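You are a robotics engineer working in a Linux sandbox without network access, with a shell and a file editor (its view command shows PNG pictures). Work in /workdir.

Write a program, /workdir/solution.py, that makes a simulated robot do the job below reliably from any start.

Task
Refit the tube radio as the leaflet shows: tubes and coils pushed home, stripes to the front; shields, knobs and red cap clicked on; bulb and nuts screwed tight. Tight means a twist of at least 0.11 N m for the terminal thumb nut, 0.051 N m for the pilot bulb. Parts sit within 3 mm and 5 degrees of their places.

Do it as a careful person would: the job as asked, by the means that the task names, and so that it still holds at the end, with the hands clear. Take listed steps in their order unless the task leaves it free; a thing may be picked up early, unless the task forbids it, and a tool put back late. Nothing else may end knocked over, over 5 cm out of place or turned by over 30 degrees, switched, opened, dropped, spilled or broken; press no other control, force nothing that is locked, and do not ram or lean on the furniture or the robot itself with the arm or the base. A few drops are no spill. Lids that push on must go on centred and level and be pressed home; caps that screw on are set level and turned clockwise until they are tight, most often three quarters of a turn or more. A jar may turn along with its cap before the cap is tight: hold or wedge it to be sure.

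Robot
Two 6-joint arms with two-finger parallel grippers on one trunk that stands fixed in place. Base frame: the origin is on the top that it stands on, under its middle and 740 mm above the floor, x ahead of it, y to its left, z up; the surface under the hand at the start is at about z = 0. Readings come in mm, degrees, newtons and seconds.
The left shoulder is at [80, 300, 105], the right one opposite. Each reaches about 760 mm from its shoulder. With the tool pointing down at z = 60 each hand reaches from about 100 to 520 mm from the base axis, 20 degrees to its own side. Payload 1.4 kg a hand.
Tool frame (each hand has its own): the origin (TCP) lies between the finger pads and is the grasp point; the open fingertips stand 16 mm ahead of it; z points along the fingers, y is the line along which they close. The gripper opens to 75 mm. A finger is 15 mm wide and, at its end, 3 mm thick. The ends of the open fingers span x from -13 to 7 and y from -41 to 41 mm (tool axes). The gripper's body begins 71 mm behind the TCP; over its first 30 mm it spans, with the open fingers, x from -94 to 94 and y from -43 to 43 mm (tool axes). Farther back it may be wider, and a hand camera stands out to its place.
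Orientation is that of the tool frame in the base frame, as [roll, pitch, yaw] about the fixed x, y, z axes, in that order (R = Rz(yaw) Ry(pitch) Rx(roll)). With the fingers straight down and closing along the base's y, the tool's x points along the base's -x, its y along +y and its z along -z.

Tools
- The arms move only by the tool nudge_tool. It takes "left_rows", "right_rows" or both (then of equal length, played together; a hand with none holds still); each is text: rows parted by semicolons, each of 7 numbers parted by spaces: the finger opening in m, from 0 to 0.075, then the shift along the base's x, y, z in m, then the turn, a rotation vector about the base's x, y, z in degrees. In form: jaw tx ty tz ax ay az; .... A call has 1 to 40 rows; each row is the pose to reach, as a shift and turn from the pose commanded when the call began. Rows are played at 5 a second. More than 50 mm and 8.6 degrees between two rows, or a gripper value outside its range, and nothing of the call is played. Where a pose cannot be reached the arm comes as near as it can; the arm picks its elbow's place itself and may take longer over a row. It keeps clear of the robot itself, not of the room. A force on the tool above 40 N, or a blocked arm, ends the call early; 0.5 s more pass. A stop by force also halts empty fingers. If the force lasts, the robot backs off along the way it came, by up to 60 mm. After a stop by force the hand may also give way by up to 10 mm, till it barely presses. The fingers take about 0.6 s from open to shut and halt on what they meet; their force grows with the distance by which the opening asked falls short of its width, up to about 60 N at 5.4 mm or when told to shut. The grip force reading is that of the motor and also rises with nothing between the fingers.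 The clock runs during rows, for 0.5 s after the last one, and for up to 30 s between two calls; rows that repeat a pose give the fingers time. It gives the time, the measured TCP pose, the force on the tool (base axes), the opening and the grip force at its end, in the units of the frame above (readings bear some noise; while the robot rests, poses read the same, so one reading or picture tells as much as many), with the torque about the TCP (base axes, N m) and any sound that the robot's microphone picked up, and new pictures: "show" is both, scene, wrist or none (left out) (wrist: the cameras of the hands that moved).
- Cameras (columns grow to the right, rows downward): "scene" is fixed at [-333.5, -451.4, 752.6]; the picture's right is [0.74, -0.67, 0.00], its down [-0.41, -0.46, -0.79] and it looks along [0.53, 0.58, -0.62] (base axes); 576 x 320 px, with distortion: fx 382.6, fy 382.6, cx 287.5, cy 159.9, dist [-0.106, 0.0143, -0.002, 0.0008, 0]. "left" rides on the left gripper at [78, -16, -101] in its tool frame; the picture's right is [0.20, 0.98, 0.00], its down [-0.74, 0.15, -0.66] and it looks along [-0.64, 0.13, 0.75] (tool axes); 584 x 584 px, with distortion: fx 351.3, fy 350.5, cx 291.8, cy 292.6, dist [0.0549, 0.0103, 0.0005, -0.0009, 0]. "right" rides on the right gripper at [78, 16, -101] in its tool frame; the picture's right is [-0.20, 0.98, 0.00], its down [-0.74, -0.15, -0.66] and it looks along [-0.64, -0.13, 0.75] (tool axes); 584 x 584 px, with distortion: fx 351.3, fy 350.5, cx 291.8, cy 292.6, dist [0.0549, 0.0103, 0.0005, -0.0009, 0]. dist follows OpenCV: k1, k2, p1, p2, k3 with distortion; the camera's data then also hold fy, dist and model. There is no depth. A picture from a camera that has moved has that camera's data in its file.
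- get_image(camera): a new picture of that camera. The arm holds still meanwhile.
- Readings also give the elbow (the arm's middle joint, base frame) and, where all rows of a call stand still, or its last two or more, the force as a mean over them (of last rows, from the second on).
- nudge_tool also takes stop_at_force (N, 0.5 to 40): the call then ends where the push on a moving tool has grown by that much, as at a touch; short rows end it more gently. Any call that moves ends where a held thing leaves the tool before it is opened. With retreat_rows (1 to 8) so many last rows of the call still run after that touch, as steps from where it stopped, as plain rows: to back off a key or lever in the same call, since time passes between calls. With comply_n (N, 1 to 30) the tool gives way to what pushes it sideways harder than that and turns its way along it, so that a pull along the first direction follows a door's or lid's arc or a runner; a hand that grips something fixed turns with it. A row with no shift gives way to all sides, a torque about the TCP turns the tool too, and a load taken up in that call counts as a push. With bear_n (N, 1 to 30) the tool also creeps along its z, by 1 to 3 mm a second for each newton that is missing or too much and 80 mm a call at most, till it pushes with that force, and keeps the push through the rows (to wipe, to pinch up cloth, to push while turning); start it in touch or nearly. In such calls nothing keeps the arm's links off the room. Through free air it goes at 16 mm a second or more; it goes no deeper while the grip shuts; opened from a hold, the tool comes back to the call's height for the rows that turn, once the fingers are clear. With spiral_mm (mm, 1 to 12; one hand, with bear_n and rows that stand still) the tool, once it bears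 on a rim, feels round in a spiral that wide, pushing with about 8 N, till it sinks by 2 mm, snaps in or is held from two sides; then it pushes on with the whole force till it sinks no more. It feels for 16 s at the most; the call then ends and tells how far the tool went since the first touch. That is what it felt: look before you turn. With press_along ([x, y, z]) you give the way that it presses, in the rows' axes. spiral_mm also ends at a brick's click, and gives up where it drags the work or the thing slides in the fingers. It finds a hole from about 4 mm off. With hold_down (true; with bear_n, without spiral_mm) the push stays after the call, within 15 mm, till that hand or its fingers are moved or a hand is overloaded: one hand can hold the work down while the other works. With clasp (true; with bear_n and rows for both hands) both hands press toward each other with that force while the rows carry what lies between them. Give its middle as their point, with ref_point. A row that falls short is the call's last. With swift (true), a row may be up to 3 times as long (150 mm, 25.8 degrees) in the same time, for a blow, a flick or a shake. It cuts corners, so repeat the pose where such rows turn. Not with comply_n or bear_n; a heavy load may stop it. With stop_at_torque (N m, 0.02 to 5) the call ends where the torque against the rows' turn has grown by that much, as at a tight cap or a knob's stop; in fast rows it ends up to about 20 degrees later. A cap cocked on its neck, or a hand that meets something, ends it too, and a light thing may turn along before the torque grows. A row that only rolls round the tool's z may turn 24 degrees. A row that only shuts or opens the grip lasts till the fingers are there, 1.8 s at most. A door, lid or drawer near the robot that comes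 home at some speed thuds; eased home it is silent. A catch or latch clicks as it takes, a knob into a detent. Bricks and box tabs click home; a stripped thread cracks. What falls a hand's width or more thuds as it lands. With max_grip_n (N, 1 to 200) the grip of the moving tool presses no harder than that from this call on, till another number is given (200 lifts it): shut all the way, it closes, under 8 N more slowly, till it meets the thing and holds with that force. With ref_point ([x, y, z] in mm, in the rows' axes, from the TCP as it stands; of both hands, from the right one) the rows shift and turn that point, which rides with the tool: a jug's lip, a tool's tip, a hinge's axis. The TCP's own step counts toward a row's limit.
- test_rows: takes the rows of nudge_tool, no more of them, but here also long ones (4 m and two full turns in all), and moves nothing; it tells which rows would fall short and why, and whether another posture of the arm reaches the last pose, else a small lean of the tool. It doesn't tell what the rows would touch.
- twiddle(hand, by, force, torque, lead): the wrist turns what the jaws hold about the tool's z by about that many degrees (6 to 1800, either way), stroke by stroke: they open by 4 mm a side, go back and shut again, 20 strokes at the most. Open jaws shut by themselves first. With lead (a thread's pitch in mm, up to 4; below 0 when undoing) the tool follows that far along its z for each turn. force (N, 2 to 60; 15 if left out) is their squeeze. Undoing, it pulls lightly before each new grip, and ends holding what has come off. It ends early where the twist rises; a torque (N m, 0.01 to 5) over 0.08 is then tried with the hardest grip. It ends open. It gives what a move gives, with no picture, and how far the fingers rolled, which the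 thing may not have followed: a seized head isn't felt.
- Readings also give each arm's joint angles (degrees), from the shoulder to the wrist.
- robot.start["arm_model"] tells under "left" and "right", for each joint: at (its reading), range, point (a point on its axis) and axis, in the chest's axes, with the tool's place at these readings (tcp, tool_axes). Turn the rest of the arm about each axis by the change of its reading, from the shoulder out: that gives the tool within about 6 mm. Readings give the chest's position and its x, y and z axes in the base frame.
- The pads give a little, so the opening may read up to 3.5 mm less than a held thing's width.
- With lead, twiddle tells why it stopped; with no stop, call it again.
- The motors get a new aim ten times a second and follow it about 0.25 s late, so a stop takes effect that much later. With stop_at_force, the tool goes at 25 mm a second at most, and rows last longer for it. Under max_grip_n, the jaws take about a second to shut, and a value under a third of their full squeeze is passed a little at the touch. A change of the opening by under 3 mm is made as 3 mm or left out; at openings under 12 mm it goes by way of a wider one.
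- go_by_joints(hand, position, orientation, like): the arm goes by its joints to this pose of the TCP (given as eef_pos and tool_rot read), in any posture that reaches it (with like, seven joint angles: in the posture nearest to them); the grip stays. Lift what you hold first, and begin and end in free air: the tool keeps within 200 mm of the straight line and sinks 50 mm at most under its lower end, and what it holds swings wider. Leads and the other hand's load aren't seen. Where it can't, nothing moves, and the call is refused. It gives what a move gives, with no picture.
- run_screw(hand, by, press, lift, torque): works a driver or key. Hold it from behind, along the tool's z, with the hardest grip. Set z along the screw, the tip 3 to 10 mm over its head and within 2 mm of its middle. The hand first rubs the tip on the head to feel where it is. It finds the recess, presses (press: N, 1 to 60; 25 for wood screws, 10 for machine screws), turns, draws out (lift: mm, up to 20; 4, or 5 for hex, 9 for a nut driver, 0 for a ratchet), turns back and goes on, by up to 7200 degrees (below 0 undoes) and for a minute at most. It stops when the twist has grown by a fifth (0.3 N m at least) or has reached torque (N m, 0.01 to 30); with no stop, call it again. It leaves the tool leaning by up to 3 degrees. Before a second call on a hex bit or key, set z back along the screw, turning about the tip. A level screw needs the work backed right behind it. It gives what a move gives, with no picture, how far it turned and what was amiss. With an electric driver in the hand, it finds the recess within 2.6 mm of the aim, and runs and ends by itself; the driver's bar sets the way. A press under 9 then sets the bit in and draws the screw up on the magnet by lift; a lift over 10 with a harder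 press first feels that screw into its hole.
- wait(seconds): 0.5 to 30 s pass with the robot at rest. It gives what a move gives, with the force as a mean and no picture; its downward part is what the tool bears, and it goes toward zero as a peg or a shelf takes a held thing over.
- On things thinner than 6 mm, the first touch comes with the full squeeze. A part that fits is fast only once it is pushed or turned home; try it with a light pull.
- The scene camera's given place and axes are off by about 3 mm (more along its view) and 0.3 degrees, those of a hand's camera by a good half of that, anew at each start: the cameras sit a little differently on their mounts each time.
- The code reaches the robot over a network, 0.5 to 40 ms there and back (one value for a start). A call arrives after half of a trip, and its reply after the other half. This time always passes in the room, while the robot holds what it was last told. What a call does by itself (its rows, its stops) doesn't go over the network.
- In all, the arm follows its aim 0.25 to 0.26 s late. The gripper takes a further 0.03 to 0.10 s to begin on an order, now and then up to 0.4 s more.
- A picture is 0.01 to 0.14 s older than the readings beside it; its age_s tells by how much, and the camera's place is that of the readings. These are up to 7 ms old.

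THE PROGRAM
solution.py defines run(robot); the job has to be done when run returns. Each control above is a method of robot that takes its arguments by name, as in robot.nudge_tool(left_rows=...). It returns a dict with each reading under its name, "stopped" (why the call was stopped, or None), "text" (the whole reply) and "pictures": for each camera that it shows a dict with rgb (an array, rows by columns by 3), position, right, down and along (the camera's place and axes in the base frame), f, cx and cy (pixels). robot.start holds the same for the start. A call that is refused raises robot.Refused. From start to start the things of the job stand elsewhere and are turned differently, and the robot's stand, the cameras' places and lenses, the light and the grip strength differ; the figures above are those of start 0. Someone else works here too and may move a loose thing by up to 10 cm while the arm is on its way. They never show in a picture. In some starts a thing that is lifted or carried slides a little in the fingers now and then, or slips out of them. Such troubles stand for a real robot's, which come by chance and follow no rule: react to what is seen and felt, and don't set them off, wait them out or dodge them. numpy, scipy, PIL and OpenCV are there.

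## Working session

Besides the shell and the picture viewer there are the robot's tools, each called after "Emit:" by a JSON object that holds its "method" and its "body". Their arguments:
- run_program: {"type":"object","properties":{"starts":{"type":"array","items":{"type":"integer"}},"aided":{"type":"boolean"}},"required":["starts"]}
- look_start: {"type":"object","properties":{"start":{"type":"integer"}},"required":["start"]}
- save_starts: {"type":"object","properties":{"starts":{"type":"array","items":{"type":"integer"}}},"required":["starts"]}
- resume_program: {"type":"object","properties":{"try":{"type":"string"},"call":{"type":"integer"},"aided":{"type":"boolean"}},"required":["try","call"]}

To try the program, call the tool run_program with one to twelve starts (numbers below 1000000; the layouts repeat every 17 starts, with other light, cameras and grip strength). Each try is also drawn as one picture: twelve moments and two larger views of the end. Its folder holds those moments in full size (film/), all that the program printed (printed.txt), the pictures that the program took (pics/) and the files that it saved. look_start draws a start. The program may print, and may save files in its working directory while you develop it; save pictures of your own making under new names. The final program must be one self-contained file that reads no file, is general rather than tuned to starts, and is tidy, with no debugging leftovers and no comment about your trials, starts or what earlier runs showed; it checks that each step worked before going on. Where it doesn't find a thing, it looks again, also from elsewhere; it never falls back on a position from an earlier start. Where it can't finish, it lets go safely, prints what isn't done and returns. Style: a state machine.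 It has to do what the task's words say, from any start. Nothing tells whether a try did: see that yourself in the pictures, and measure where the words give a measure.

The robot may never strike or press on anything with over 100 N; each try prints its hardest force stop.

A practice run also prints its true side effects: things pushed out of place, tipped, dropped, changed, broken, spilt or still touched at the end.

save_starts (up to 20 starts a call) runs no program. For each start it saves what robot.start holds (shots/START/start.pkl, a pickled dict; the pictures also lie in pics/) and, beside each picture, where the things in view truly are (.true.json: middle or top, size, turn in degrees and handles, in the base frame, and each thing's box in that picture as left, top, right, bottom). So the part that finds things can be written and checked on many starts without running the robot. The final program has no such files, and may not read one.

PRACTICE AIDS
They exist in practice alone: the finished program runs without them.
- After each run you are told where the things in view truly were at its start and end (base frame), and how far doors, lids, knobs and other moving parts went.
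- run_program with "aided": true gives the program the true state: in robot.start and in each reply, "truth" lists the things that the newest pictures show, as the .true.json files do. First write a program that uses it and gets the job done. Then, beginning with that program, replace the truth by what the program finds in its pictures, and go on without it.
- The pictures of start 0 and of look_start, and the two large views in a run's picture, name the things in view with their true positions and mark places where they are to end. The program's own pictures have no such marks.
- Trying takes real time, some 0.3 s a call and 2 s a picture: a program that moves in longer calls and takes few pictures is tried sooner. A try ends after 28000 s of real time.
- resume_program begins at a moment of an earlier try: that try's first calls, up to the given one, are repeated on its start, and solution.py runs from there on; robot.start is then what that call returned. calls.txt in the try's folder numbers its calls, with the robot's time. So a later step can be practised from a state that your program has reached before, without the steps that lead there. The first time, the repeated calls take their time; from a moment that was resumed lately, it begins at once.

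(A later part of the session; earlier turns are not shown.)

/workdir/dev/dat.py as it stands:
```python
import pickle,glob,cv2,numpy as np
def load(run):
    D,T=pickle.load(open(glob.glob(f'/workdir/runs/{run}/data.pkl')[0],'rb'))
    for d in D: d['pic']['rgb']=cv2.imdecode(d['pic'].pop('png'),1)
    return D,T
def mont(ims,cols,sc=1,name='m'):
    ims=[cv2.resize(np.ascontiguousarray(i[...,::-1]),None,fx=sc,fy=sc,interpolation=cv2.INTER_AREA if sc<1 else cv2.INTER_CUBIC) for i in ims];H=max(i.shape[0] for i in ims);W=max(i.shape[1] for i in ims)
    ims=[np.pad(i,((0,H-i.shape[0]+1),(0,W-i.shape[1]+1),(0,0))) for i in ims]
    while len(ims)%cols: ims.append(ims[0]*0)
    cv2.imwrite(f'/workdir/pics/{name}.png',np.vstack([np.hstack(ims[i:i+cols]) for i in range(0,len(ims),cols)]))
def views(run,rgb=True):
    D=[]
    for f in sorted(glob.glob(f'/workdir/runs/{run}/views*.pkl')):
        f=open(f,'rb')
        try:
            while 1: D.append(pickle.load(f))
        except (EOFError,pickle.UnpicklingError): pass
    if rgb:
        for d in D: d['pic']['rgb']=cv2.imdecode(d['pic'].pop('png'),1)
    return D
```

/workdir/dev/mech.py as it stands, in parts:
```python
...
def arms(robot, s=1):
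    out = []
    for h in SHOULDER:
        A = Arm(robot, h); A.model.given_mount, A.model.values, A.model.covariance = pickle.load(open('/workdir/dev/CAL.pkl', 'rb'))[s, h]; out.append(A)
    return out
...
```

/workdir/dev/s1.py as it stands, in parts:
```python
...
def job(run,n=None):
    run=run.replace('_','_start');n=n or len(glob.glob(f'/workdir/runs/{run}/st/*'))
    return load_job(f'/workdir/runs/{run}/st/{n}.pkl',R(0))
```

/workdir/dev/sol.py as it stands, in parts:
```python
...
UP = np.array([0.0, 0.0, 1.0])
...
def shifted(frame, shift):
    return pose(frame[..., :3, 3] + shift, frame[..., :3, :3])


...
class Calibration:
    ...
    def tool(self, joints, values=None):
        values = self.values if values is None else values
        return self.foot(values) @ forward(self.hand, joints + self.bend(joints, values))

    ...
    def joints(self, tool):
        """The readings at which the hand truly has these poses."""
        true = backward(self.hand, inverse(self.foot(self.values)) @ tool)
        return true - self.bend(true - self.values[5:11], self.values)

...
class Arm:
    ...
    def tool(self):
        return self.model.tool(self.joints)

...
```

```bash
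cd /workdir; cat src/20_kinematics.py src/70_planning.py; cd runs/033_start92; sed -n 372,396p log.txt | cut -c1-220; sed -n 421,450p log.txt | cut -c1-200 | tail -8; tail -3 calls.txt | cut -c1-300
```

```text
# -------------------------------------------------------------------------------- kinematics

SHOULDER = {'left': np.array([60.0, 300.0, 105.0]), 'right': np.array([60.0, -300.0, 105.0])}
JOINT_AXES = (2, 1, 1, 1, 0, 2)
LINKS = np.array([[20, 0, 0], [0, 0, 264], [245, 0, 60], [0, 0, -74], [0, 0, 0],
                  [-44, 0, -166.3]])
LINK_MASSES = ((1, 1.47, (0, 0, 132)), (2, 0.98, (125, 0, 54)), (3, 0.47, (55, 0, -55)),
               (4, 0.4, (0, 0, -5)), (5, 0.7, (-15, 0, -75)))
JOINT_LOW = np.array([-145.0, -84, -53, -174, -84, -114])
JOINT_HIGH = np.array([145.0, 114, 81, -4.5, 84, 114])
STIFFNESS = np.radians([80.0, 80, 80, 10, 10, 10])  # N m per degree
SAG = (0.03, 0.05, 0.35, 0.7)  # degrees per N m that the middle joints' readings miss
FINGERS_DOWN = np.diag([-1.0, 1.0, -1.0])


def chain(hand, joints):
    """The pose of the TCP, and each link's origin and axes, for joint angles (..., 6)."""
    axes, place, origins, frames = np.eye(3), SHOULDER[hand], [], []
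    for i, axis in enumerate(JOINT_AXES):
        axes = axes @ rot(axis, joints[..., i])
        origins.append(np.broadcast_to(place, axes.shape[:-1]))
        frames.append(axes)
        place = place + axes @ LINKS[i]
    return pose(place, axes @ FINGERS_DOWN), origins, frames


def forward(hand, joints):
    return chain(hand, joints)[0]


def backward(hand, tool):
    """Joint angles for tool poses, elbow up; NaN where a pose is too far off."""
    axes = tool[..., :3, :3]
    wrist = tool[..., :3, 3] + axes @ LINKS[5] - SHOULDER[hand]
    swing = heading(wrist)
    rest = rot(2, -swing) @ axes @ FINGERS_DOWN
    lean = np.degrees(np.arcsin(np.clip(-rest[..., 1, 2], -1, 1)))
    pitch = np.arctan2(rest[..., 0, 2], rest[..., 2, 2])
    roll = np.degrees(np.arctan2(rest[..., 1, 0], rest[..., 1, 1]))
    out = length(wrist[..., :2]) + 74 * np.sin(pitch) - 20
    up = wrist[..., 2] + 74 * np.cos(pitch)
    upper, fore, span = LINKS[1, 2], length(LINKS[2]), np.hypot(out, up)
    span = np.where((span > 30) & (span < upper + fore - 0.5), span, np.nan)
    at_shoulder = np.arccos((upper ** 2 + span ** 2 - fore ** 2) / (2 * upper * span))
    at_elbow = np.arccos((upper ** 2 + fore ** 2 - span ** 2) / (2 * upper * fore))
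    shoulder = np.degrees(np.arctan2(out, up) - at_shoulder)
    elbow = 180 - np.degrees(at_elbow + np.arctan2(LINKS[2, 0], LINKS[2, 2]))
    return np.stack([swing, shoulder, elbow, np.degrees(pitch) - shoulder - elbow, lean, roll], -1)


def joint_room(joints):
    """Degrees left to the nearest joint limit; negative beyond one or out of reach."""
    return np.nan_to_num(np.minimum(joints - JOINT_LOW, JOINT_HIGH - joints).min(-1), nan=-99)


def joint_torques(hand, joints, force, point):
    """Torques (N m) about the joints from a force that acts at a point of the hand."""
    _, origins, frames = chain(hand, joints)
    return np.stack([np.sum(frames[i][..., axis] * np.cross(point - origins[i], force), -1) / 1000
                     for i, axis in enumerate(JOINT_AXES)], -1)


def flex(hand, tool, point):
    """How far, in mm per N, the readings overrun a point of the hand that pushes down."""
    levers = joint_torques(hand, backward(hand, tool), UP, point)
    return 1000 * levers[..., 1:5] ** 2 @ np.radians(SAG)


def weight_torques(hand, joints):
    _, origins, frames = chain(hand, joints)
    out = np.zeros(np.shape(joints))
    for link, mass, centre in LINK_MASSES:
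        at = origins[link] + frames[link] @ centre
        for i in range(1, link + 1):
            lever, axis = at - origins[i], frames[i][..., JOINT_AXES[i]]
            out[..., i] += 0.00981 * mass * (axis[..., 1] * lever[..., 0]
                                             - axis[..., 0] * lever[..., 1])
    return out


class Calibration:
    """Where a hand and its camera truly are, given the joint readings.

    The values are: shift (3) and tilt (2) of the arm's foot, joint offsets (6), sag per
    N m of weight (4) and play (4) of the middle joints, and the camera's twist on its mount (6).
    """
    EXPECTED = np.r_[np.zeros(11), SAG, np.full(4, 0.06), np.zeros(6)]
    SPREAD = np.r_[25, 25, 8, 0.6, 1.2, 3, 1, 1, 3, 3, 3, 0.02, 0.04, 0.15, 0.25,
                   np.full(4, 0.08), 1.2, 1.2, 1.2, 0.12, 0.12, 0.12]
    NOISE = np.diag([0.3, 0.3, 0.2, 0.07, 0.07, 0.07]) ** 2

    def __init__(self, hand, given_mount):
        self.hand, self.given_mount = hand, given_mount
        self.values = self.EXPECTED.copy()
        self.covariance = np.diag(self.SPREAD ** 2)
        self.sightings = []

    def foot(self, values):
        axes = from_rotvec([values[3], values[4], 0])
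        return pose(values[:3] + SHOULDER[self.hand] - axes @ SHOULDER[self.hand], axes)

    def bend(self, joints, values):
        load = weight_torques(self.hand, joints)
        return (values[5:11] + np.r_[0, values[11:15], 0] * load
                + np.r_[0, values[15:19], 0] * np.tanh(load / 0.05))

    def tool(self, joints, values=None):
        values = self.values if values is None else values
        return self.foot(values) @ forward(self.hand, joints + self.bend(joints, values))

    def links(self, joints):
        """The true poses of the tool and of each link."""
        tool, origins, frames = chain(self.hand, joints + self.bend(joints, self.values))
        foot = self.foot(self.values)
        return foot @ tool, [foot @ pose(*link) for link in zip(origins, frames)]

    def mount(self, values=None):
        return twisted(self.given_mount, (self.values if values is None else values)[19:])

    def joints(self, tool):
        """The readings at which the hand truly has these poses."""
        true = backward(self.hand, inverse(self.foot(self.values)) @ tool)
        return true - self.bend(true - self.values[5:11], self.values)

    def sensitivity(self, joints):
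        """The camera's poses at these readings and their change with each value."""
        def camera(values):
            return self.tool(joints, values) @ self.mount(values)
        now = camera(self.values)
        steps = np.eye(len(self.values)) * 1e-3
        return now, np.stack([twist_between(now, camera(self.values + s)) for s in steps], -1) * 1e3

    def doubt(self, joints):
        """Covariance of the camera's pose at these readings."""
        change = self.sensitivity(joints)[1]
        return change @ self.covariance @ np.swapaxes(change, -1, -2) + self.NOISE

    def learn(self, joints, camera, covariance):
        """Take in one more measured camera pose."""
        whiten = np.linalg.inv(np.linalg.cholesky(covariance + self.NOISE))
        self.sightings.append((joints, camera, whiten))
        joints, cameras, whiten = (np.array(column) for column in zip(*self.sightings))
        for step in range(3):
            now, change = self.sensitivity(joints)
            miss, change = turned(whiten, twist_between(now, cameras)), whiten @ change
            robust = step > 0 or len(joints) > 6
            weight = 1 / (1 + robust * np.sum(miss ** 2, -1) / 30)
            normal = np.einsum('n,nij,nik->jk', weight, change, change) + np.diag(self.SPREAD ** -2)
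            pull = (np.einsum('n,nij,ni->j', weight, change, miss)
                    + (self.EXPECTED - self.values) / self.SPREAD ** 2)
            self.covariance = np.linalg.inv(normal)
            self.values = self.values + self.covariance @ pull
# ---------------------------------------------------------------------------------- planning
# A hold is the pose of the tool in a part's frame. Costs are tables over arm, spin about the
# part's axis and hold; they are infinite where the hand cannot be.

PITCHES = np.r_[-150:-90:20, -90:-60:15, -60:61:6, 75:91:15, 110:171:20]
SIDE_PITCHES = np.r_[-120:-59:12, 60:121:12]
REGRIP = 7.0  # the cost of setting a part down and taking it anew


@lru_cache(None)
def holds(kind):
    """All holds, and the cost of their grips; the dear ones only serve to free a part."""
    grips = [(*grip, PITCHES, rank / 4) for rank, grip in enumerate(kind.grips)]
    grips += [(height, 4, SIDE_PITCHES, REGRIP) for height in kind.side_grips]
    tools = [pose(height * UP, rot(1, -pitches) @ FINGERS_DOWN) @ pose(-depth * UP)
             for height, depth, pitches, _ in grips]
    costs = [np.full(len(pitches), cost) for *_, pitches, cost in grips]
    return SPINS[:, None] @ np.concatenate(tools), np.concatenate(costs)


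def hovering(tool, top):
    """The tool lifted till its fingers are clear of a part's top."""
    return shifted(tool, np.maximum(top - tool[..., 2, 3] + 30, 32)[..., None] * UP)


def shortfall(value, wanted, scale):
    return (np.maximum(wanted - value, 0) / scale) ** 2


def access_costs(arm, tools, top, opening, blocks, slack=0.0):
    """The cost of coming straight down to each tool pose; slack eases what counts as too tight."""
    spheres = hand_spheres(arm.hand, round(opening))
    height = (tools[..., 2, :3] @ spheres[:, :3].T - spheres[:, 3]).min(-1) + tools[..., 2, 3]
    slant = np.abs(tools[..., 2, 1])
    costs = np.where((height + slack > 0.5) & (slant < 0.45 + slack), shortfall(height, 3, 2) + 25 * slant ** 2, np.inf)
    for stage in (hovering(tools, top), tools):
        open_ = np.isfinite(costs)
        joints = arm.model.joints(stage[open_])
        margin, room = joint_room(joints), np.full((len(joints), 3), -np.inf)
        reached = margin > max(2 - slack, 0)
        room[reached] = arm.room(joints[reached], blocks, opening)
        gap, leeway, _ = room.T
        unease = shortfall(margin, 12, 7) + shortfall(gap, 11, 4) + shortfall(leeway, 20, 7)
        costs[open_] += np.where((gap + slack > 1.5) & (leeway + slack > -12), unease, np.inf)
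    return costs


def fastening_costs(arm, kind, home, hold):
    """Screws need the tool in line; a push needs a stiff posture, and a stripe must show."""
    if kind.twist:
        return np.where(angle_between(hold[..., :3, 2], -UP) < 5, 0, np.inf)
    lever = length((hold @ (-44, 0, -200, 1))[..., :2])
    costs = (lever / 70) ** 2 + (np.nan_to_num(flex(arm.hand, home @ hold, home[:3, 3])) / 0.2) ** 2
    blind = np.abs(heading(-hold @ (78, 0, -101, 1)))
    return costs + bool(kind.stripe) * shortfall(-blind, -25, 14)


@dataclass
class Move:
    cost: float
    arm: Arm
    hold: np.ndarray
    opening: float
    goal: np.ndarray
    to_socket: bool


class Planner:
    """Finds the next move of a part: to its socket, or to a place where a new grip helps.

    Its frames are the part's present one, the socket and any free places; each has a table.
    """
    # For parts in tight spots: slack, turn of the hand from square, added opening, cost.
    SQUEEZES = ((2, 0, -4, 4), (4, 0, -7, 12), *((1, sign * turn, turn * 0.6, 3 + turn / 8)
                                                 for turn in (14, 28, 42) for sign in (-1, 1)))

    def __init__(self, bench, part, home, shunned, regrip):
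        """shunned: tool poses at which something went wrong."""
        self.bench, self.part, self.kind = bench, part, part.kind
        self.shunned, self.regrip = shunned, regrip
        self.holds, self.grip_costs = holds(self.kind)
        self.blocks = {arm: bench.blocks(arm, part) for arm in bench.arms}
        self.fastening = np.array([fastening_costs(arm, self.kind, home, self.holds) for arm in bench.arms])
        self.frames = [part.frame, home]
        self.tables = [self.costs(part.frame), self.costs(home, self.kind.rise)]
        self.squeezes = np.zeros((*self.fastening.shape, 4))
        if not (self.kind.pins or part.step):
            self.fastening = np.minimum(self.fastening, REGRIP + np.min(self.costs(home) + self.fastening))
        self.fastening[..., self.grip_costs >= REGRIP] = np.inf

    def tools(self, frame, turn=0.0):
        tools = frame @ self.holds
        return pose(tools[..., :3, 3], rot(2, turn) @ tools[..., :3, :3])

    def costs(self, frame, rise=0.0, squeeze=(0, 0, 0, 0)):
        slack, turn, wider, extra = squeeze
        top, tools = self.kind.extent(frame)[1] + rise, self.tools(frame, turn)
        extra = extra + self.grip_costs
        for tool in self.shunned:
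            alike = np.sum(tools[..., :3, :3] * tool[:3, :3], (-1, -2)) > 2.8
            extra = extra + 5 * alike * (length(tools[..., :3, 3] - tool[:3, 3]) < 50)
        opening = min(self.kind.opening + wider, 75)
        if turn:
            fingers = moved_spheres(tools, hand_spheres('left', round(opening)))
            extra = np.where(clearance(fingers, [self.part.block()]) > 2, extra, np.inf)
        return np.array([access_costs(arm, tools, top, opening, blocks, slack) + extra
                         for arm, blocks in self.blocks.items()], np.float32)

    def add_squeezes(self):
        for squeeze in self.SQUEEZES:
            if self.part.lying or not squeeze[1]:
                costs = self.costs(self.part.frame, 0, squeeze)
                self.squeezes[costs < self.tables[0]] = squeeze
                self.tables[0] = np.minimum(self.tables[0], costs)

    def add_stations(self):
        """Free places on the table, each with the ways in which the part may rest there."""
        spots = np.mgrid[80:520:20, -640:641:20, 25:26].reshape(3, -1).T.astype(float)
        room = np.minimum(gaps_at(spots, self.bench.blocks(None, self.part), 100.0),
                          gaps_at(spots, stand_blocks(self.bench.stand) + self.bench.walls, 200.0) - 30)
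        reach = [length((spots - shoulder)[:, :2]) for shoulder in SHOULDER.values()]
        awkward = [np.abs(distance - 330) / 8 for distance in (*reach, np.max(reach, 0))]
        upright, lying, _ = self.kind.rests
        rests = [upright] if self.kind is not BULB else []
        if self.part.frame[2, 2] < 0.7:
            rests += list(SPINS[::4] @ lying)
        for unease in awkward * 3:
            best = np.argmax(room - unease - 1000 * (room < self.kind.height / 2 + 15))
            if room[best] >= self.kind.height / 2 + 15:
                self.frames += [pose(spots[best] * [1, 1, 0]) @ rest for rest in rests]
                self.tables += [self.costs(frame) + shortfall(room[best], 100, 50)
                                for frame in self.frames[len(self.tables):]]
                room[length(spots - spots[best]) < 110] = 0

    def turns(self, costs):
        """The costs for each turn of a striped part about its axis; others need only the best."""
        if self.kind.stripe:
            return np.array([np.roll(costs, -turn, 1) for turn in range(len(SPINS))])
        return costs.min(1, keepdims=True)[None]

    def look_ahead(self):
        """For each hold: the least cost to the end, and the frame and turn to go to first."""
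        ahead = self.fastening if self.part.step else self.turns(self.tables[1] + self.fastening)[0]
        target, turn = np.full(ahead.shape, int(not self.part.step)), np.zeros(ahead.shape, int)
        for index in list(range(2, len(self.frames))) * 3:
            there = self.turns(self.tables[index])
            through = there + self.regrip + (there + ahead).min((1, 2, 3), keepdims=True)
            least = through.min(0)
            better = least < ahead
            target[better], turn[better], ahead[better] = index, through[:, better].argmin(0), least[better]
        return [np.broadcast_to(table, self.fastening.shape) for table in (ahead, target, turn)]

    def cheapest(self, ahead, target, turn):
        """The least cost to the end, and the table entries at which its first move begins and ends."""
        total = self.tables[0] + ahead
        arm, spin, hold = best = np.unravel_index(np.argmin(total), total.shape)
        if self.kind.stripe or self.part.step:
            spin = (spin + turn[best]) % len(SPINS)
        else:
            spin = np.argmin(self.tables[target[best]][arm, :, hold])
        return total.min(), (0, *best), (target[best], arm, spin, hold)

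    def hand_at(self, entry):
        """The arm, tool pose and opening that a table entry stands for."""
        _, turn, wider, _ = self.squeezes[entry[1:]] * (entry[0] == 0)
        tool = self.tools(self.frames[entry[0]], turn)[entry[2:]]
        return self.bench.arms[entry[1]], tool, min(self.kind.opening + wider, 75)

    def objection(self, entry):
        """The added cost if the robot would not take the hand there, close by, or push from there."""
        (arm, tool, opening), frame = self.hand_at(entry), self.frames[entry[0]]
        hover = hovering(tool, self.kind.extent(frame)[1] + self.kind.rise * (entry[0] == 1))
        push = -25 * UP * bool(entry[0] == 1 or self.part.step) * (not self.kind.twist)
        self.bench.park(self.bench.other(arm))
        aims = [arm.aim_for(near) for near in (hover, tool, *shifted(tool, ring(5, 0, np.arange(0, 360, 90))))]
        refused = arm.would_refuse([*aims, arm.aim_for(tool, push, frame[:3, 3])], opening)
        return np.inf if refused[:2].any() else refused[2:] @ (3, 3, 3, 3, 6)

    def next_move(self):
        """The first move of the cheapest way to the socket; None if there is no way."""
        good = np.min(self.tables[1] + self.fastening) + self.regrip * (1 + (self.kind is BULB))
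        resorts = [self.add_squeezes] + [self.add_stations] * (not self.part.step)
        objections, outlook = {}, self.look_ahead()
        while len(objections) < 400:
            cost, first, last = self.cheapest(*outlook)
            if resorts and not cost < good:
                resorts.pop(0)()
                outlook = self.look_ahead()
            elif not np.isfinite(cost):
                break
            elif first in objections and last in objections:
                arm, tool, opening = self.hand_at(first)
                goal = self.frames[last[0]] @ SPINS[last[2] - first[2]]
                return Move(cost, arm, inverse(self.part.frame) @ tool, opening, goal, last[0] < 2)
            else:
                entry = last if first in objections else first
                objections[entry] = self.objection(entry)
                self.tables[entry[0]][entry[1:]] += objections[entry]
                if entry[0] and objections[entry]:
                    outlook = self.look_ahead()
        return self.end_to_end(outlook[0]) if self.part.lying and self.kind.length < 72 else None

    def end_to_end(self, ahead):
        """The last resort for a short part: it is taken by its ends and laid on a free place."""
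        kind, start, moves = self.kind, self.part.frame, []
        top, opening = kind.extent(start)[1], min(kind.length + 9, 75)
        depths = pose(np.outer((min(kind.radius - 18, -3), -10), UP))
        ends = SPINS[:, None] @ pose(kind.middle, rot(0, np.array([-90, 90]))) @ depths[:, None, None]
        ends = ends.reshape(-1, 4, 4)
        goals = self.frames @ max(SPINS, key=lambda spin: (kind.rests[1] @ spin)[2, :3] @ start[2, :3])
        onward = [[np.min(self.turns(table) + ahead) if index > 1 else np.inf]
                  for index, table in enumerate(self.tables)]
        for arm, blocks in self.blocks.items():
            costs = access_costs(arm, goals[:, None] @ ends, top, opening, blocks) + onward
            costs += access_costs(arm, start @ ends, top, opening, blocks, 3)
            moves += [Move(cost.min(), arm, hold, opening, goals[np.argmin(cost)], False)
                      for hold, cost in zip(ends, costs.T) if np.isfinite(cost.min())]
        for move in sorted(moves, key=lambda move: move.cost):
            tool = start @ move.hold
            self.bench.park(self.bench.other(move.arm))
            if not move.arm.would_refuse([move.arm.aim_for(near) for near in (hovering(tool, top), tool)], opening).any():
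                return move
        return None
  heard snap
   push 24 [-1. -1.2 -3.4 -0.5 0.6] [-1.5 -0.9 21.4] snap
   push 3 [-0. -0.1 -0.6 0. 0.1] [-0.8 -0.2 3.] snap
   push 1 [0.1 -0.1 -0.3 -0.1 0.1] [-0.4 0.1 1.4] snap
 CHECK  1514.4 real 1866 cpu 98
  gauge 168 -0.1 T[0. 0. 0.] y-90/-90 t0/0
DONE 9 yellow coil 1515 True T[0. 0. 0.] y-90/-90 t0/0
 CHOOSE s21 1515.1 real 1867 cpu 98
 INSPECT  1515.1 real 1867 cpu 98
   look [462.8 -340.8 38.] (169, 'right', '[-179.6 9. 110.4]')
   look [462.8 -340.8 38.] (170, 'right', '[-60. 1.1 201.9]')
  stock +redcoi64 -redcoi67 missing []
  insp 170 0.67 (0.64, '[0.3 1.6 0.]', 'T[-1. -1.8 0.] y-103/-90 t0/0')
  stripe 170 True T[-1. -1.8 0.] y-103/-101 t0/0
 PLAN s22 1523.7 real 1878 cpu 101
MOVE red coil 1524 cost 1.5 right pitch 24 [463. -339.2 41.] -> [320. 108. 50.] True wider 0 cpu 0.1
 PICK  1523.7 real 1879 cpu 101
  refit 171 [-0.3 -1.7 -0.2 0. 0. -3.1] 0.70 True T[-0.7 -0.1 0.2] y-103/-104 t0/0
  refit 172 [0.1 -0.3 -0.1 0. 0. 0.2] 0.59 True T[-0.9 0.3 0.2] y-103/-104 t0/0
  close [1. -0. 1.1 -0. 0.1 -0.1] 33.8 trim [0.5 -1.5 -1.]
  meas 173 [-2.1 -0.2 1. -0.3 -2.7 -0.8] 0.45/89 T[-1.7 -0.3 1.6] y-103/-103 t1/2 
 INSERT  1539.8 real 1893 cpu 101
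  meas 174 [-0.4 -0.2 0.3 0.6 -0.8 0.2] 0.45/87 T[-0.7 -0.7 2.9] y-90/-90 t3/1 
  plate [-0.8 0.2 -0.3 -0.1 0. 0.]
  meas 175 [-0. 0.1 0. -0.3 0. -0.5] 0.45/88 T[-1.6 -0.7 2.8] y-89/-89 t4/1 
TROUBLE recover red coil Trouble('the pose is out of reach')
 RECOVER  1616.2 real 1989 cpu 103
TROUBLE recover red coil Trouble('the pose is out of reach')
 RECOVER  1617.2 real 1990 cpu 103
TROUBLE recover red coil Trouble('the pose is out of reach')
 RECOVER  1618.2 real 1991 cpu 103
TROUBLE recover red coil Trouble('the pose is out of reach')
 FINISH  1619.1 real 1991 cpu 103
1838 1620.1 s test_rows
1839 1620.1 s test_rows
1840 1626.5 s nudge_tool
```

```bash
cd /workdir/dev; cat s1.py hook.py kk.py hook3.py res.py dbg.py | cut -c1-330; ls ../runs/033_start92 | head -50 | tr '\n' ' '; grep -n " 15[89][0-9]\.\| 16[0-1][0-9]\." ../runs/033_start92/calls.txt | head -60 | tr '\n' ';' | cut -c1-1500
```

```text
import sys,os,pickle,time,glob
sys.path.insert(0,'/workdir/dev');import fake
os.makedirs('/tmp/f',exist_ok=True);os.chdir('/tmp/f')
for f in ('sol','hook','kk','hook3'): exec(compile(open(f'/workdir/dev/{f}.py').read(),f,'exec'))
def pr(*a): print(*a)
class R(fake.Fake):
    def test_rows(s,**k): return {'text':''}
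def job(run,n=None):
    run=run.replace('_','_start');n=n or len(glob.glob(f'/workdir/runs/{run}/st/*'))
    return load_job(f'/workdir/runs/{run}/st/{n}.pkl',R(0))
import pickle, time, os
np.set_printoptions(precision=1, suppress=True, linewidth=170)
cv2.setNumThreads(0)
F = open('log.txt', 'w'); TR = {}; TAG = ['']; NV = [0]
def pr(*a): print(*a, file=F, flush=True)
_look = Arm.look
def look(a):
    v = _look(a); r = a.reply; p = dict(r['pictures'][a.hand]); v.truth = r.get('truth') or []
    for t in v.truth: TR[t['name'], tuple(t['centre'])] = t
    p['png'] = cv2.imencode('.png', p.pop('rgb'))[1]
    PICS = open(f'views{NV[0]//30:02d}.pkl', 'ab')
    pickle.dump(dict(tag=TAG[0], hand=a.hand, joints=a.joints.copy(), width=a.width, pic=p, truth=v.truth, mount=a.model.given_mount, values=a.model.values, gains=a.gains, clock=r['clock']), PICS); PICS.close()
    v.number = NV[0]; NV[0] += 1
    return v
Arm.look = look
K = {k.name: k for k, _ in STEPS}; K['terminal thumb nut'] = NUT; K['red bulb cap'] = CAP
WW = [np.eye(4)]; JOB = [None]; T0 = time.time()
def f1(x): return re.sub(r' +', ' ', np.array2string(np.asarray(x, float), precision=1, suppress_small=True, separator=' ')).replace('[ ', '[').replace(' ]', ']')
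def after(cls, name):
    def deco(g):
        f = getattr(cls, name)
        def w(s, *a, **k):
            pre = (s.hold.copy(), s.target.copy(), s.anchor.copy()) if hasattr(s, 'hold') else None; r = f(s, *a, **k); g(s, r, pre, *a, **k); return r
        setattr(cls, name, w)
    return deco
def clock(): return round(max(a.reply['clock'] for a in JOB[0].bench.arms))
LASTV = [None]
@after(Arm, 'look')
def _(a, v, pre): LASTV[0] = v
def truth_of(kind, frame):
    t = [t for t in LASTV[0].truth if K.get(t['name']) is kind]
    if not t: return ''
    m = placed(frame, kind.middle); t = min(t, key=lambda t: length(placed(WW[0], t['centre'])-m))
    return f"T{f1(placed(WW[0], t['centre'])-m)} y{t['yaw']:.0f}/{wrapped(heading(frame[:3,0])-90):.0f} t{t['tilt']}/{angle_between(frame[:3,2],UP):.0f}"
HELD = open('held.pkl', 'wb')
def keep(k, F): pickle.dump((LASTV[0].number, k.name, F), HELD); HELD.flush()
@after(Grip, 'measure')
def _(g, m, pre, v):
    pr('  meas', v.number, f1(twist_between(inverse(pre[0]), inverse(g.hold))), f'{m.share:.2f}/{m.found:.0f}', truth_of(g.kind, g.frame), 'SLIP'*bool(length((inverse(pre[2])-inverse(g.anchor))[:3, 3]) > .01)); keep(g.kind, g.frame)
@after(Grip, 'refit')
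def _(g, s, pre, *a): pr('  refit', LASTV[0].number, f1(twist_between(pre[1], g.target)), f'{s:.2f}', g.part.stripe_seen, truth_of(g.kind, g.target)); keep(g.kind, g.target)
@after(Grip, 'line_up')
def _(g, r, pre, *a): pr('  line', f1(r), 'trim', f1(g.arm.trim), clock())
@after(Grip, 'sight')
def _(g, r, pre, home): pr('  plate', f1(twist_between(home, g.target)))
@after(Grip, 'push')
def _(g, r, pre, f): pr('   push', f, f1(twist_between(g.target, g.frame)[:5]), f1(g.arm.force), g.arm.heard)
@after(Grip, 'feel')
def _(g, r, pre, reach, w): pr('  feel', reach, w, f1(twist_between(g.target, g.frame)[:3]))
@after(Grip, 'close')
def _(g, r, pre, *a): pr('  close', f1(twist_between(inverse(pre[0]), inverse(g.hold))), g.arm.width, 'trim', f1(g.arm.trim))
@after(Arm, 'send')
def _(a, r, pre, aims, **k):
    if 'stop_at_torque' in k: g = JOB[0].grip; pr('   stroke', LASTV[0].number, len(aims), f'h {g.height:.1f} w {a.width}', a.torque.tolist(), r[:18], truth_of(g.kind, g.target))
    elif r: pr('  STOP', a.hand, r[:200], f1(a.joints), f1(a.force))
    if not r and a.aim is not aims[-1]: pr('  SHORT', a.hand, f1(twist_between(a.aim, aims[-1])), f1(a.joints))
    if a.reply.get('heard'): pr('  heard', a.reply['heard'])
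@after(Arm, 'refused_leg')
def _(a, r, pre, w):
    if r is not None: pr('  refused', a.hand, f1(w[r]), f1(w[r+1]))
@after(Bench, 'gauge')
def _(b, r, pre, p, home, v): pr('  gauge', v.number, r and round(r, 1), truth_of(p.kind, home)); keep(p.kind, shifted(home, (r or 0)*UP))
@after(Bench, 'look_at')
def _(b, v, pre, t, *a, **k): pr('   look', f1(t), v and (v.number, v.model.hand, f1(v.eye-t)))
@after(Bench, 'inspect')
def _(b, p, pre, old, **k):
    pr('  insp', LASTV[0].number, f'{old.sureness:.2f}', p and (round(float(p.sureness), 2), f1(p.middle-old.middle), truth_of(p.kind, p.frame))); keep(old.kind, (p or old).frame)
@after(Bench, 'seek_stripe')
def _(b, r, pre, p): pr('  stripe', LASTV[0].number, p.stripe_seen, truth_of(p.kind, p.frame))
@after(Bench, 'find_radio')
def _(b, r, pre):
    T = pickle.load(open('/workdir/dev/LAY.pkl', 'rb'))[int(os.getcwd().split('start')[1]) % 17]
    c = [t['centre'] for t in T if t['name'] == 'radio chassis'][0]; WW[0] = b.chassis@inverse(pose((c[0]+2, c[1], 50))); WW.append(T)
OLD = [[]]
@after(Bench, 'take_stock')
def _(b, r, pre, *a):
    def err(p): return min([length(placed(WW[0], t['centre'])-p.middle) for t in WW[1] if K.get(t['name']) is p.kind])
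    def name(p): return ''.join(w[:3] for w in p.kind.name.split())+f'{p.sureness*100:.0f}'+(f'!{f1(p.middle.round())}' if err(p) > 9 else '')+'^'*bool(p.frame[2, 2] < -.7)
    pr('  stock', *['+'+name(p) for p in b.parts if p not in OLD[0]], *['-'+name(p) for p in OLD[0] if p not in b.parts], 'missing', [k.name for k in b.missing()]); OLD[0] = list(b.parts)
class Pk(pickle.Pickler):
    def persistent_id(s, o):
        if isinstance(o, tuple) and len(o) == 2 and isinstance(o[0], Kind): return f'STEPS[{STEPS.index(o)}]'
        if isinstance(o, Kind): return f'K[{o.name!r}]'
        if o is JOB[0].robot: return 'ROBOT'
        if isinstance(o, View): return 'None'
        if isinstance(o, type) and globals().get(o.__name__) is o: return o.__name__
NS = [0]; LIMIT = [9000, 14]
def wrap_state(name):
    f = getattr(Job, name)
    def w(j):
        JOB[0] = j; TAG[0] = name; t = time.process_time()
        if name in ('choose', 'plan'):
            NS[0] += 1; os.makedirs('st', exist_ok=True)
            for a in j.bench.arms: a.reply = {k: v for k, v in a.reply.items() if k != 'pictures'}
            with open(f'st/{NS[0]}.pkl', 'wb') as o: Pk(o).dump((j, WW))
        pr(f' {name.upper()}', f's{NS[0]}'*(name in ('choose', 'plan')), max(a.reply['clock'] for a in j.bench.arms), f'real {time.time()-T0:.0f} cpu {t:.0f}')
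        if time.time()-T0 > LIMIT[0] or sum(j.troubles.values()) > LIMIT[1]: pr('ABORT'); return State.DONE
        try: r = f(j)
        except Exception as e: pr('TROUBLE', name, j.step and j.kind.name, repr(e)[:200]); raise
        if name == 'plan' and j.grip: h = j.grip.hold; pr('MOVE', j.kind.name, clock(), f'cost {COST[0]:.1f}', j.grip.arm.hand, 'pitch', round(np.degrees(np.arctan2(-h[2, 0], -h[2, 2]))), f1(j.part.middle), '->', f1(j.grip.move.goal[:3, 3]), j.grip.move.to_socket, f'wider {j.grip.move.opening-j.kind.opening:.0f} cpu {time.proces
        if name == 'check' and r is State.CHOOSE: pr('DONE', len(j.done), j.kind.name, clock(), j.part.fast, truth_of(j.kind, j.home))
        if name == 'survey': b = j.bench; pickle.dump((b.chassis, {a.hand: (a.model.values, a.model.covariance) for a in b.arms}, []), open('cal.pkl', 'wb')); pr('stand', f1((b.stand-WW[0])[:2, 3]), 'clutter', [(f1(c.frame[:2, 3]), f1(c.half[:2])) for c in b.clutter], 'leaflet', f1(b.fixtures[-1].half), 'holders', [f1(h.half[:2]
        return r
    setattr(Job, name, w)
for s_ in State:
    if s_.name != 'DONE': wrap_state(s_.name.lower())
COST = [0]
@after(Planner, 'next_move')
def _(p, r, pre): COST[0] = r and r.cost
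@after(Planner, 'objection')
def _(p, r, pre, e):
    if r: a, t, o = p.hand_at(e); pr('   objection', r, *map(int, e), f1(a.room(a.model.joints(t), [], o)[1]))
@after(Grip, 'touched')
def _(g, r, pre, m): pr('  touched', f1((g.frame-g.arm.tool@inverse(pre[0]))[:3, 3]))
def load_job(path, robot):
    class U(pickle.Unpickler):
        def persistent_load(s, i): return robot if i == 'ROBOT' else eval(i)
    j, w = U(open(path, 'rb')).load(); WW[:] = w; j.bench.views = []; JOB[0] = j
    j.bench.__dict__.setdefault('strays', set()); j.bench.__dict__.setdefault('phantoms', [])
    return j
def run(robot):
    src, n, first, until = open('/workdir/dev/res.txt').read().split()
    j = load_job(f'/workdir/runs/{src}/st/{n}.pkl', robot); j.troubles.clear(); j.moves.clear()
    f = Job.choose
    Job.choose = lambda s: State.FINISH if len(s.done) >= int(until) else f(s)
    Job.survey = lambda s: State[first]
    j.run()
@after(Arm, 'send')
def _(a, r, pre, aims, **k):
    t = a.reply['text']; pr('     sent', len(aims), f1(aims[-1][:3, 3]), f1(backward(a.hand, aims[-1])), 'read', f1(a.read_pose[:3, 3]), f1(a.joints), f1(a.force), [l[:260] for l in t.split('\n') if not re.match(r'clock|left_|right_|chest|(left|right) joints allow', l)])
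_fs = Arm.falls_short
def fs(a, aims, jaw=None):
    text = a.robot.test_rows(**a.rows(aims, jaw))['text']; pr('     test', len(aims), text[:300].replace('\n', ' '))
    return _fs(a, aims, jaw)
Arm.falls_short = fs
LIMIT[1] = 0
cal.pkl calls.txt film film.png held.pkl log.txt pics printed.txt solution.py st views00.pkl views01.pkl views02.pkl views03.pkl views04.pkl views05.pkl 1789:1789 1581.2 s nudge_tool;1790:1790 1581.2 s test_rows;1791:1791 1582.3 s nudge_tool;1792:1792 1582.4 s test_rows;1793:1793 1588.5 s nudge_tool;1794:1794 1588.5 s test_rows;1795:1795 1590.3 s nudge_tool;1796:1796 1590.3 s test_rows;1797:1797 1591.8 s nudge_tool;1798:1798 1591.9 s test_rows;1799:1799 1593.6 s nudge_tool;1800:1800 1593.6 s test_rows;1801:1801 1595.3 s nudge_tool;1802:1802 1595.4 s test_rows;1803:1803 1597.1 s nudge_tool;1804:1804 1597.1 s test_rows;1805:1805 1598.8 s nudge_tool;1806:1806 1598.9 s test_rows;1807:1807 1600.6 s nudge_tool;1808:1808 1600.6 s test_rows;1809:1809 1606.0 s nudge_tool;1810:1810 1606.0 s test_rows;1811:1811 1607.5 s nudge_tool;1812:1812 1607.5 s test_rows;1813:1813 1608.5 s nudge_tool;1814:1814 1608.5 s test_rows;1815:1815 1609.6 s nudge_tool;1816:1816 1609.6 s test_rows;1817:1817 1610.5 s nudge_tool;1818:1818 1610.6 s test_rows;1819:1819 1611.5 s nudge_tool;1820:1820 1611.5 s test_rows;1821:1821 1612.4 s nudge_tool;1822:1822 1612.5 s test_rows;1823:1823 1613.4 s nudge_tool;1824:1824 1613.4 s test_rows;1825:1825 1614.3 s nudge_tool;1826:1826 1614.4 s test_rows;1827:1827 1615.3 s nudge_tool;1828:1828 1615.3 s test_rows;1829:1829 1616.2 s nudge_tool;1830:1830 1616.3 s test_rows;1831:1831 1617.2 s nudge_tool;1832:1832 1617.2 s test_rows;1833:1833 1618.2 s nudge_tool;1834:1834 1618.2 s test_rows;1835:1835 1619.1 s nudge_tool;1836:1836 1619.1 s test_rows;
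```

```bash
cd /workdir/dev; export OMP_NUM_THREADS=1; cat > q1.py <<'E'
from s1 import *
j=job('033_92');a=j.bench.arms[1]
import t6
d=t6.views('033_start92',False)[-1];print(d['joints'],d['clock'])
t=a.model.tool(d['joints']);print(t)
for h in range(-30,60,5): print(h,t[2,3]+h,a.model.joints(shifted(t,h*UP)))
E
python q1.py
```

```text
[ 58.7  45.5 -51.2 -11.9 -13.3 -35.5] 1568.9
[[ -0.9  -0.3   0.3 320.1]
 [ -0.3   0.9   0.1 111. ]
 [ -0.3   0.   -0.9 128.3]
 [  0.    0.    0.    1. ]]
-30 98.30410455796465 [ 58.7  42.3 -38.6 -21.3 -13.3 -35.5]
-25 103.30410455796465 [ 58.7  42.6 -40.3 -19.9 -13.3 -35.5]
-20 108.30410455796465 [ 58.7  43.  -42.1 -18.5 -13.3 -35.5]
-15 113.30410455796465 [ 58.7  43.5 -44.1 -16.9 -13.3 -35.5]
-10 118.30410455796465 [ 58.7  44.  -46.3 -15.4 -13.3 -35.5]
-5 123.30410455796465 [ 58.7  44.7 -48.6 -13.7 -13.3 -35.5]
0 128.30410455796465 [ 58.7  45.5 -51.2 -11.9 -13.3 -35.5]
5 133.30410455796465 [ 58.7  46.4 -54.1  -9.9 -13.3 -35.5]
10 138.30410455796465 [ 58.7  47.6 -57.5  -7.7 -13.3 -35.5]
15 143.30410455796465 [ 58.7  49.2 -61.8  -5.  -13.3 -35.4]
20 148.30410455796465 [ 58.7  51.8 -68.1  -1.3 -13.3 -35.4]
25 153.30410455796465 [58.7  nan  nan  nan  nan  nan]
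30 158.30410455796465 [58.7  nan  nan  nan  nan  nan]
35 163.30410455796465 [58.7  nan  nan  nan  nan  nan]
40 168.30410455796465 [58.7  nan  nan  nan  nan  nan]
45 173.30410455796465 [58.7  nan  nan  nan  nan  nan]
50 178.30410455796465 [58.7  nan  nan  nan  nan  nan]
55 183.30410455796465 [58.7  nan  nan  nan  nan  nan]
```

```bash
cd /workdir/runs; for r in 033_*; do echo $r $(grep -c "^MOVE" $r/log.txt) moves, touched $(grep -c touched $r/log.txt) slips $(grep -c SLIP $r/log.txt) short $(grep -c SHORT $r/log.txt); grep "^DONE" $r/log.txt | grep -v "True T\[-\?0\.[0-9]* -\?0\.[0-9]* -\?0\.[0-9]*\]" | cut -c1-100 | head -4; done; cd 033_start95; grep -n -B14 -A8 -m1 "STOP" log.txt | cut -c1-200;  grep -n "TROUBLE" log.txt
```

```text
033_start100 24 moves, touched 3 slips 3 short 0
DONE 12 slim tube 1852 True T[1. 0. 0.] y-90/-90 t2/0
DONE 15 rectifier tube 2131 True T[2. 0. 0.] y-90/-90 t2/0
DONE 16 power tube 2184 True T[1. 0. 0.5] y-90/-90 t1/0
DONE 17 power tube 2243 True T[1. 0. 0.5] y-90/-90 t1/0
033_start101 23 moves, touched 4 slips 3 short 0
DONE 12 slim tube 1770 True T[1. 0. 0.] y-90/-90 t1/0
DONE 15 rectifier tube 2116 True T[1. 0. 0.] y-90/-90 t2/0
DONE 16 power tube 2172 True T[1. 0. 0.5] y-90/-90 t1/0
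033_start104 23 moves, touched 5 slips 4 short 0
DONE 15 rectifier tube 2162 True T[1. 0. 0.] y-90/-90 t1/0
DONE 16 power tube 2248 True T[1. 0. 0.5] y-90/-90 t1/0
033_start86 22 moves, touched 6 slips 1 short 0
DONE 16 power tube 2198 True T[1. 0. 0.5] y-90/-90 t1/0
033_start91 22 moves, touched 3 slips 5 short 0
DONE 15 rectifier tube 2011 True T[1. 1. 1.] y-90/-90 t2/0
DONE 17 power tube 2138 True T[1. 0. 0.5] y-90/-90 t1/0
033_start92 12 moves, touched 4 slips 0 short 0
033_start93 21 moves, touched 4 slips 1 short 0
DONE 15 rectifier tube 1928 True T[1. 0. 0.] y-90/-90 t2/0
DONE 17 power tube 2046 True T[1. 0. 0.5] y-90/-90 t1/0
033_start95 25 moves, touched 11 slips 1 short 0
DONE 15 rectifier tube 2440 True T[1. 0. 0.] y-90/-90 t2/0
033_start97 22 moves, touched 9 slips 0 short 0
DONE 15 rectifier tube 2509 True T[1. 0. 0.] y-90/-90 t1/0
DONE 17 power tube 2746 True T[1. 0. 0.5] y-90/-90 t1/0
033_start99 24 moves, touched 2 slips 1 short 0
DONE 15 rectifier tube 2002 True T[1. 0. 0.] y-90/-90 t1/0
444- INSERT  1579.7 real 1940 cpu 106
445-  meas 184 [-0.4 0.2 0.2 -0.2 -0.7 0.2] 0.73/99 T[-1.8 -0.8 -0.5] y-90/-90 t0/1 
446-  plate [0.8 0. 0.6 -0.1 -0. 0.2]
447-  meas 185 [0.2 0.1 0.3 -0.2 -0.2 0.] 0.61/84 T[-0.7 -0. -0.] y-89/-90 t1/1 
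448-  plate [0.6 -0.1 -0.1 0. -0.1 0.]
449-  line [-0.1 -0.5 0.2] trim [-0.9 -2.1 0.3] 1600
450-   push 5 [-0.7 -0.8 11.2 0.2 0.1] [1. -1.1 7.6] 
451-   push 8 [-0.5 -0.8 10.4 0.3 0.2] [-0.3 1.2 6.2] 
452-   push 11 [-1.1 -0.7 7.7 0.4 0.4] [-2.1 3.2 7.7] 
453-   push 14 [-1.4 -0.8 4.5 0.4 0.5] [-0.2 0.1 11.7] 
454- FASTEN  1607.4 real 1987 cpu 107
455-   push 8 [-0.3 -0.6 5.1 0.5 0.2] [-1.5 1.9 6.3] 
456-   push 12 [-1.2 -0.9 4.4 0.3 0.3] [0.9 -0.9 12.3] 
457-   push 16 [-1.8 -0.6 2.5 0.4 0.4] [0.8 0. 14.7] 
458:  STOP left stopped in row 5 (left hand): the force on the tool passed its limit at 40 N (the readings are from after the stop); the commanded pose is now the measured one [-49.5 16.6 -0.8 -26. 23
459-  heard snap
460-TROUBLE fasten slim tube Trouble('stopped in row 5 (left hand): the force on the tool passed its limit at 40 N (the readings are from after the stop); the commanded pose is now the measured one')
461- RECOVER  1613.2 real 1997 cpu 107
462- CHECK  1617.1 real 2002 cpu 107
463-  gauge 186 1.0 T[0. 0. 0.] y-90/-90 t1/0
464-DONE 11 slim tube 1618 True T[0. 0. 0.] y-90/-90 t1/0
465- CHOOSE s26 1617.8 real 2003 cpu 107
466- INSPECT  1617.8 real 2003 cpu 107
460:TROUBLE fasten slim tube Trouble('stopped in row 5 (left hand): the force on the tool passed its limit at 40 N (the readings are from after the stop); the commanded pose is now the measured one')
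614:TROUBLE insert tube shield Trouble('the tube shield does not go into its place')
692:TROUBLE insert tube shield Trouble('the tube shield does not go into its place')
```

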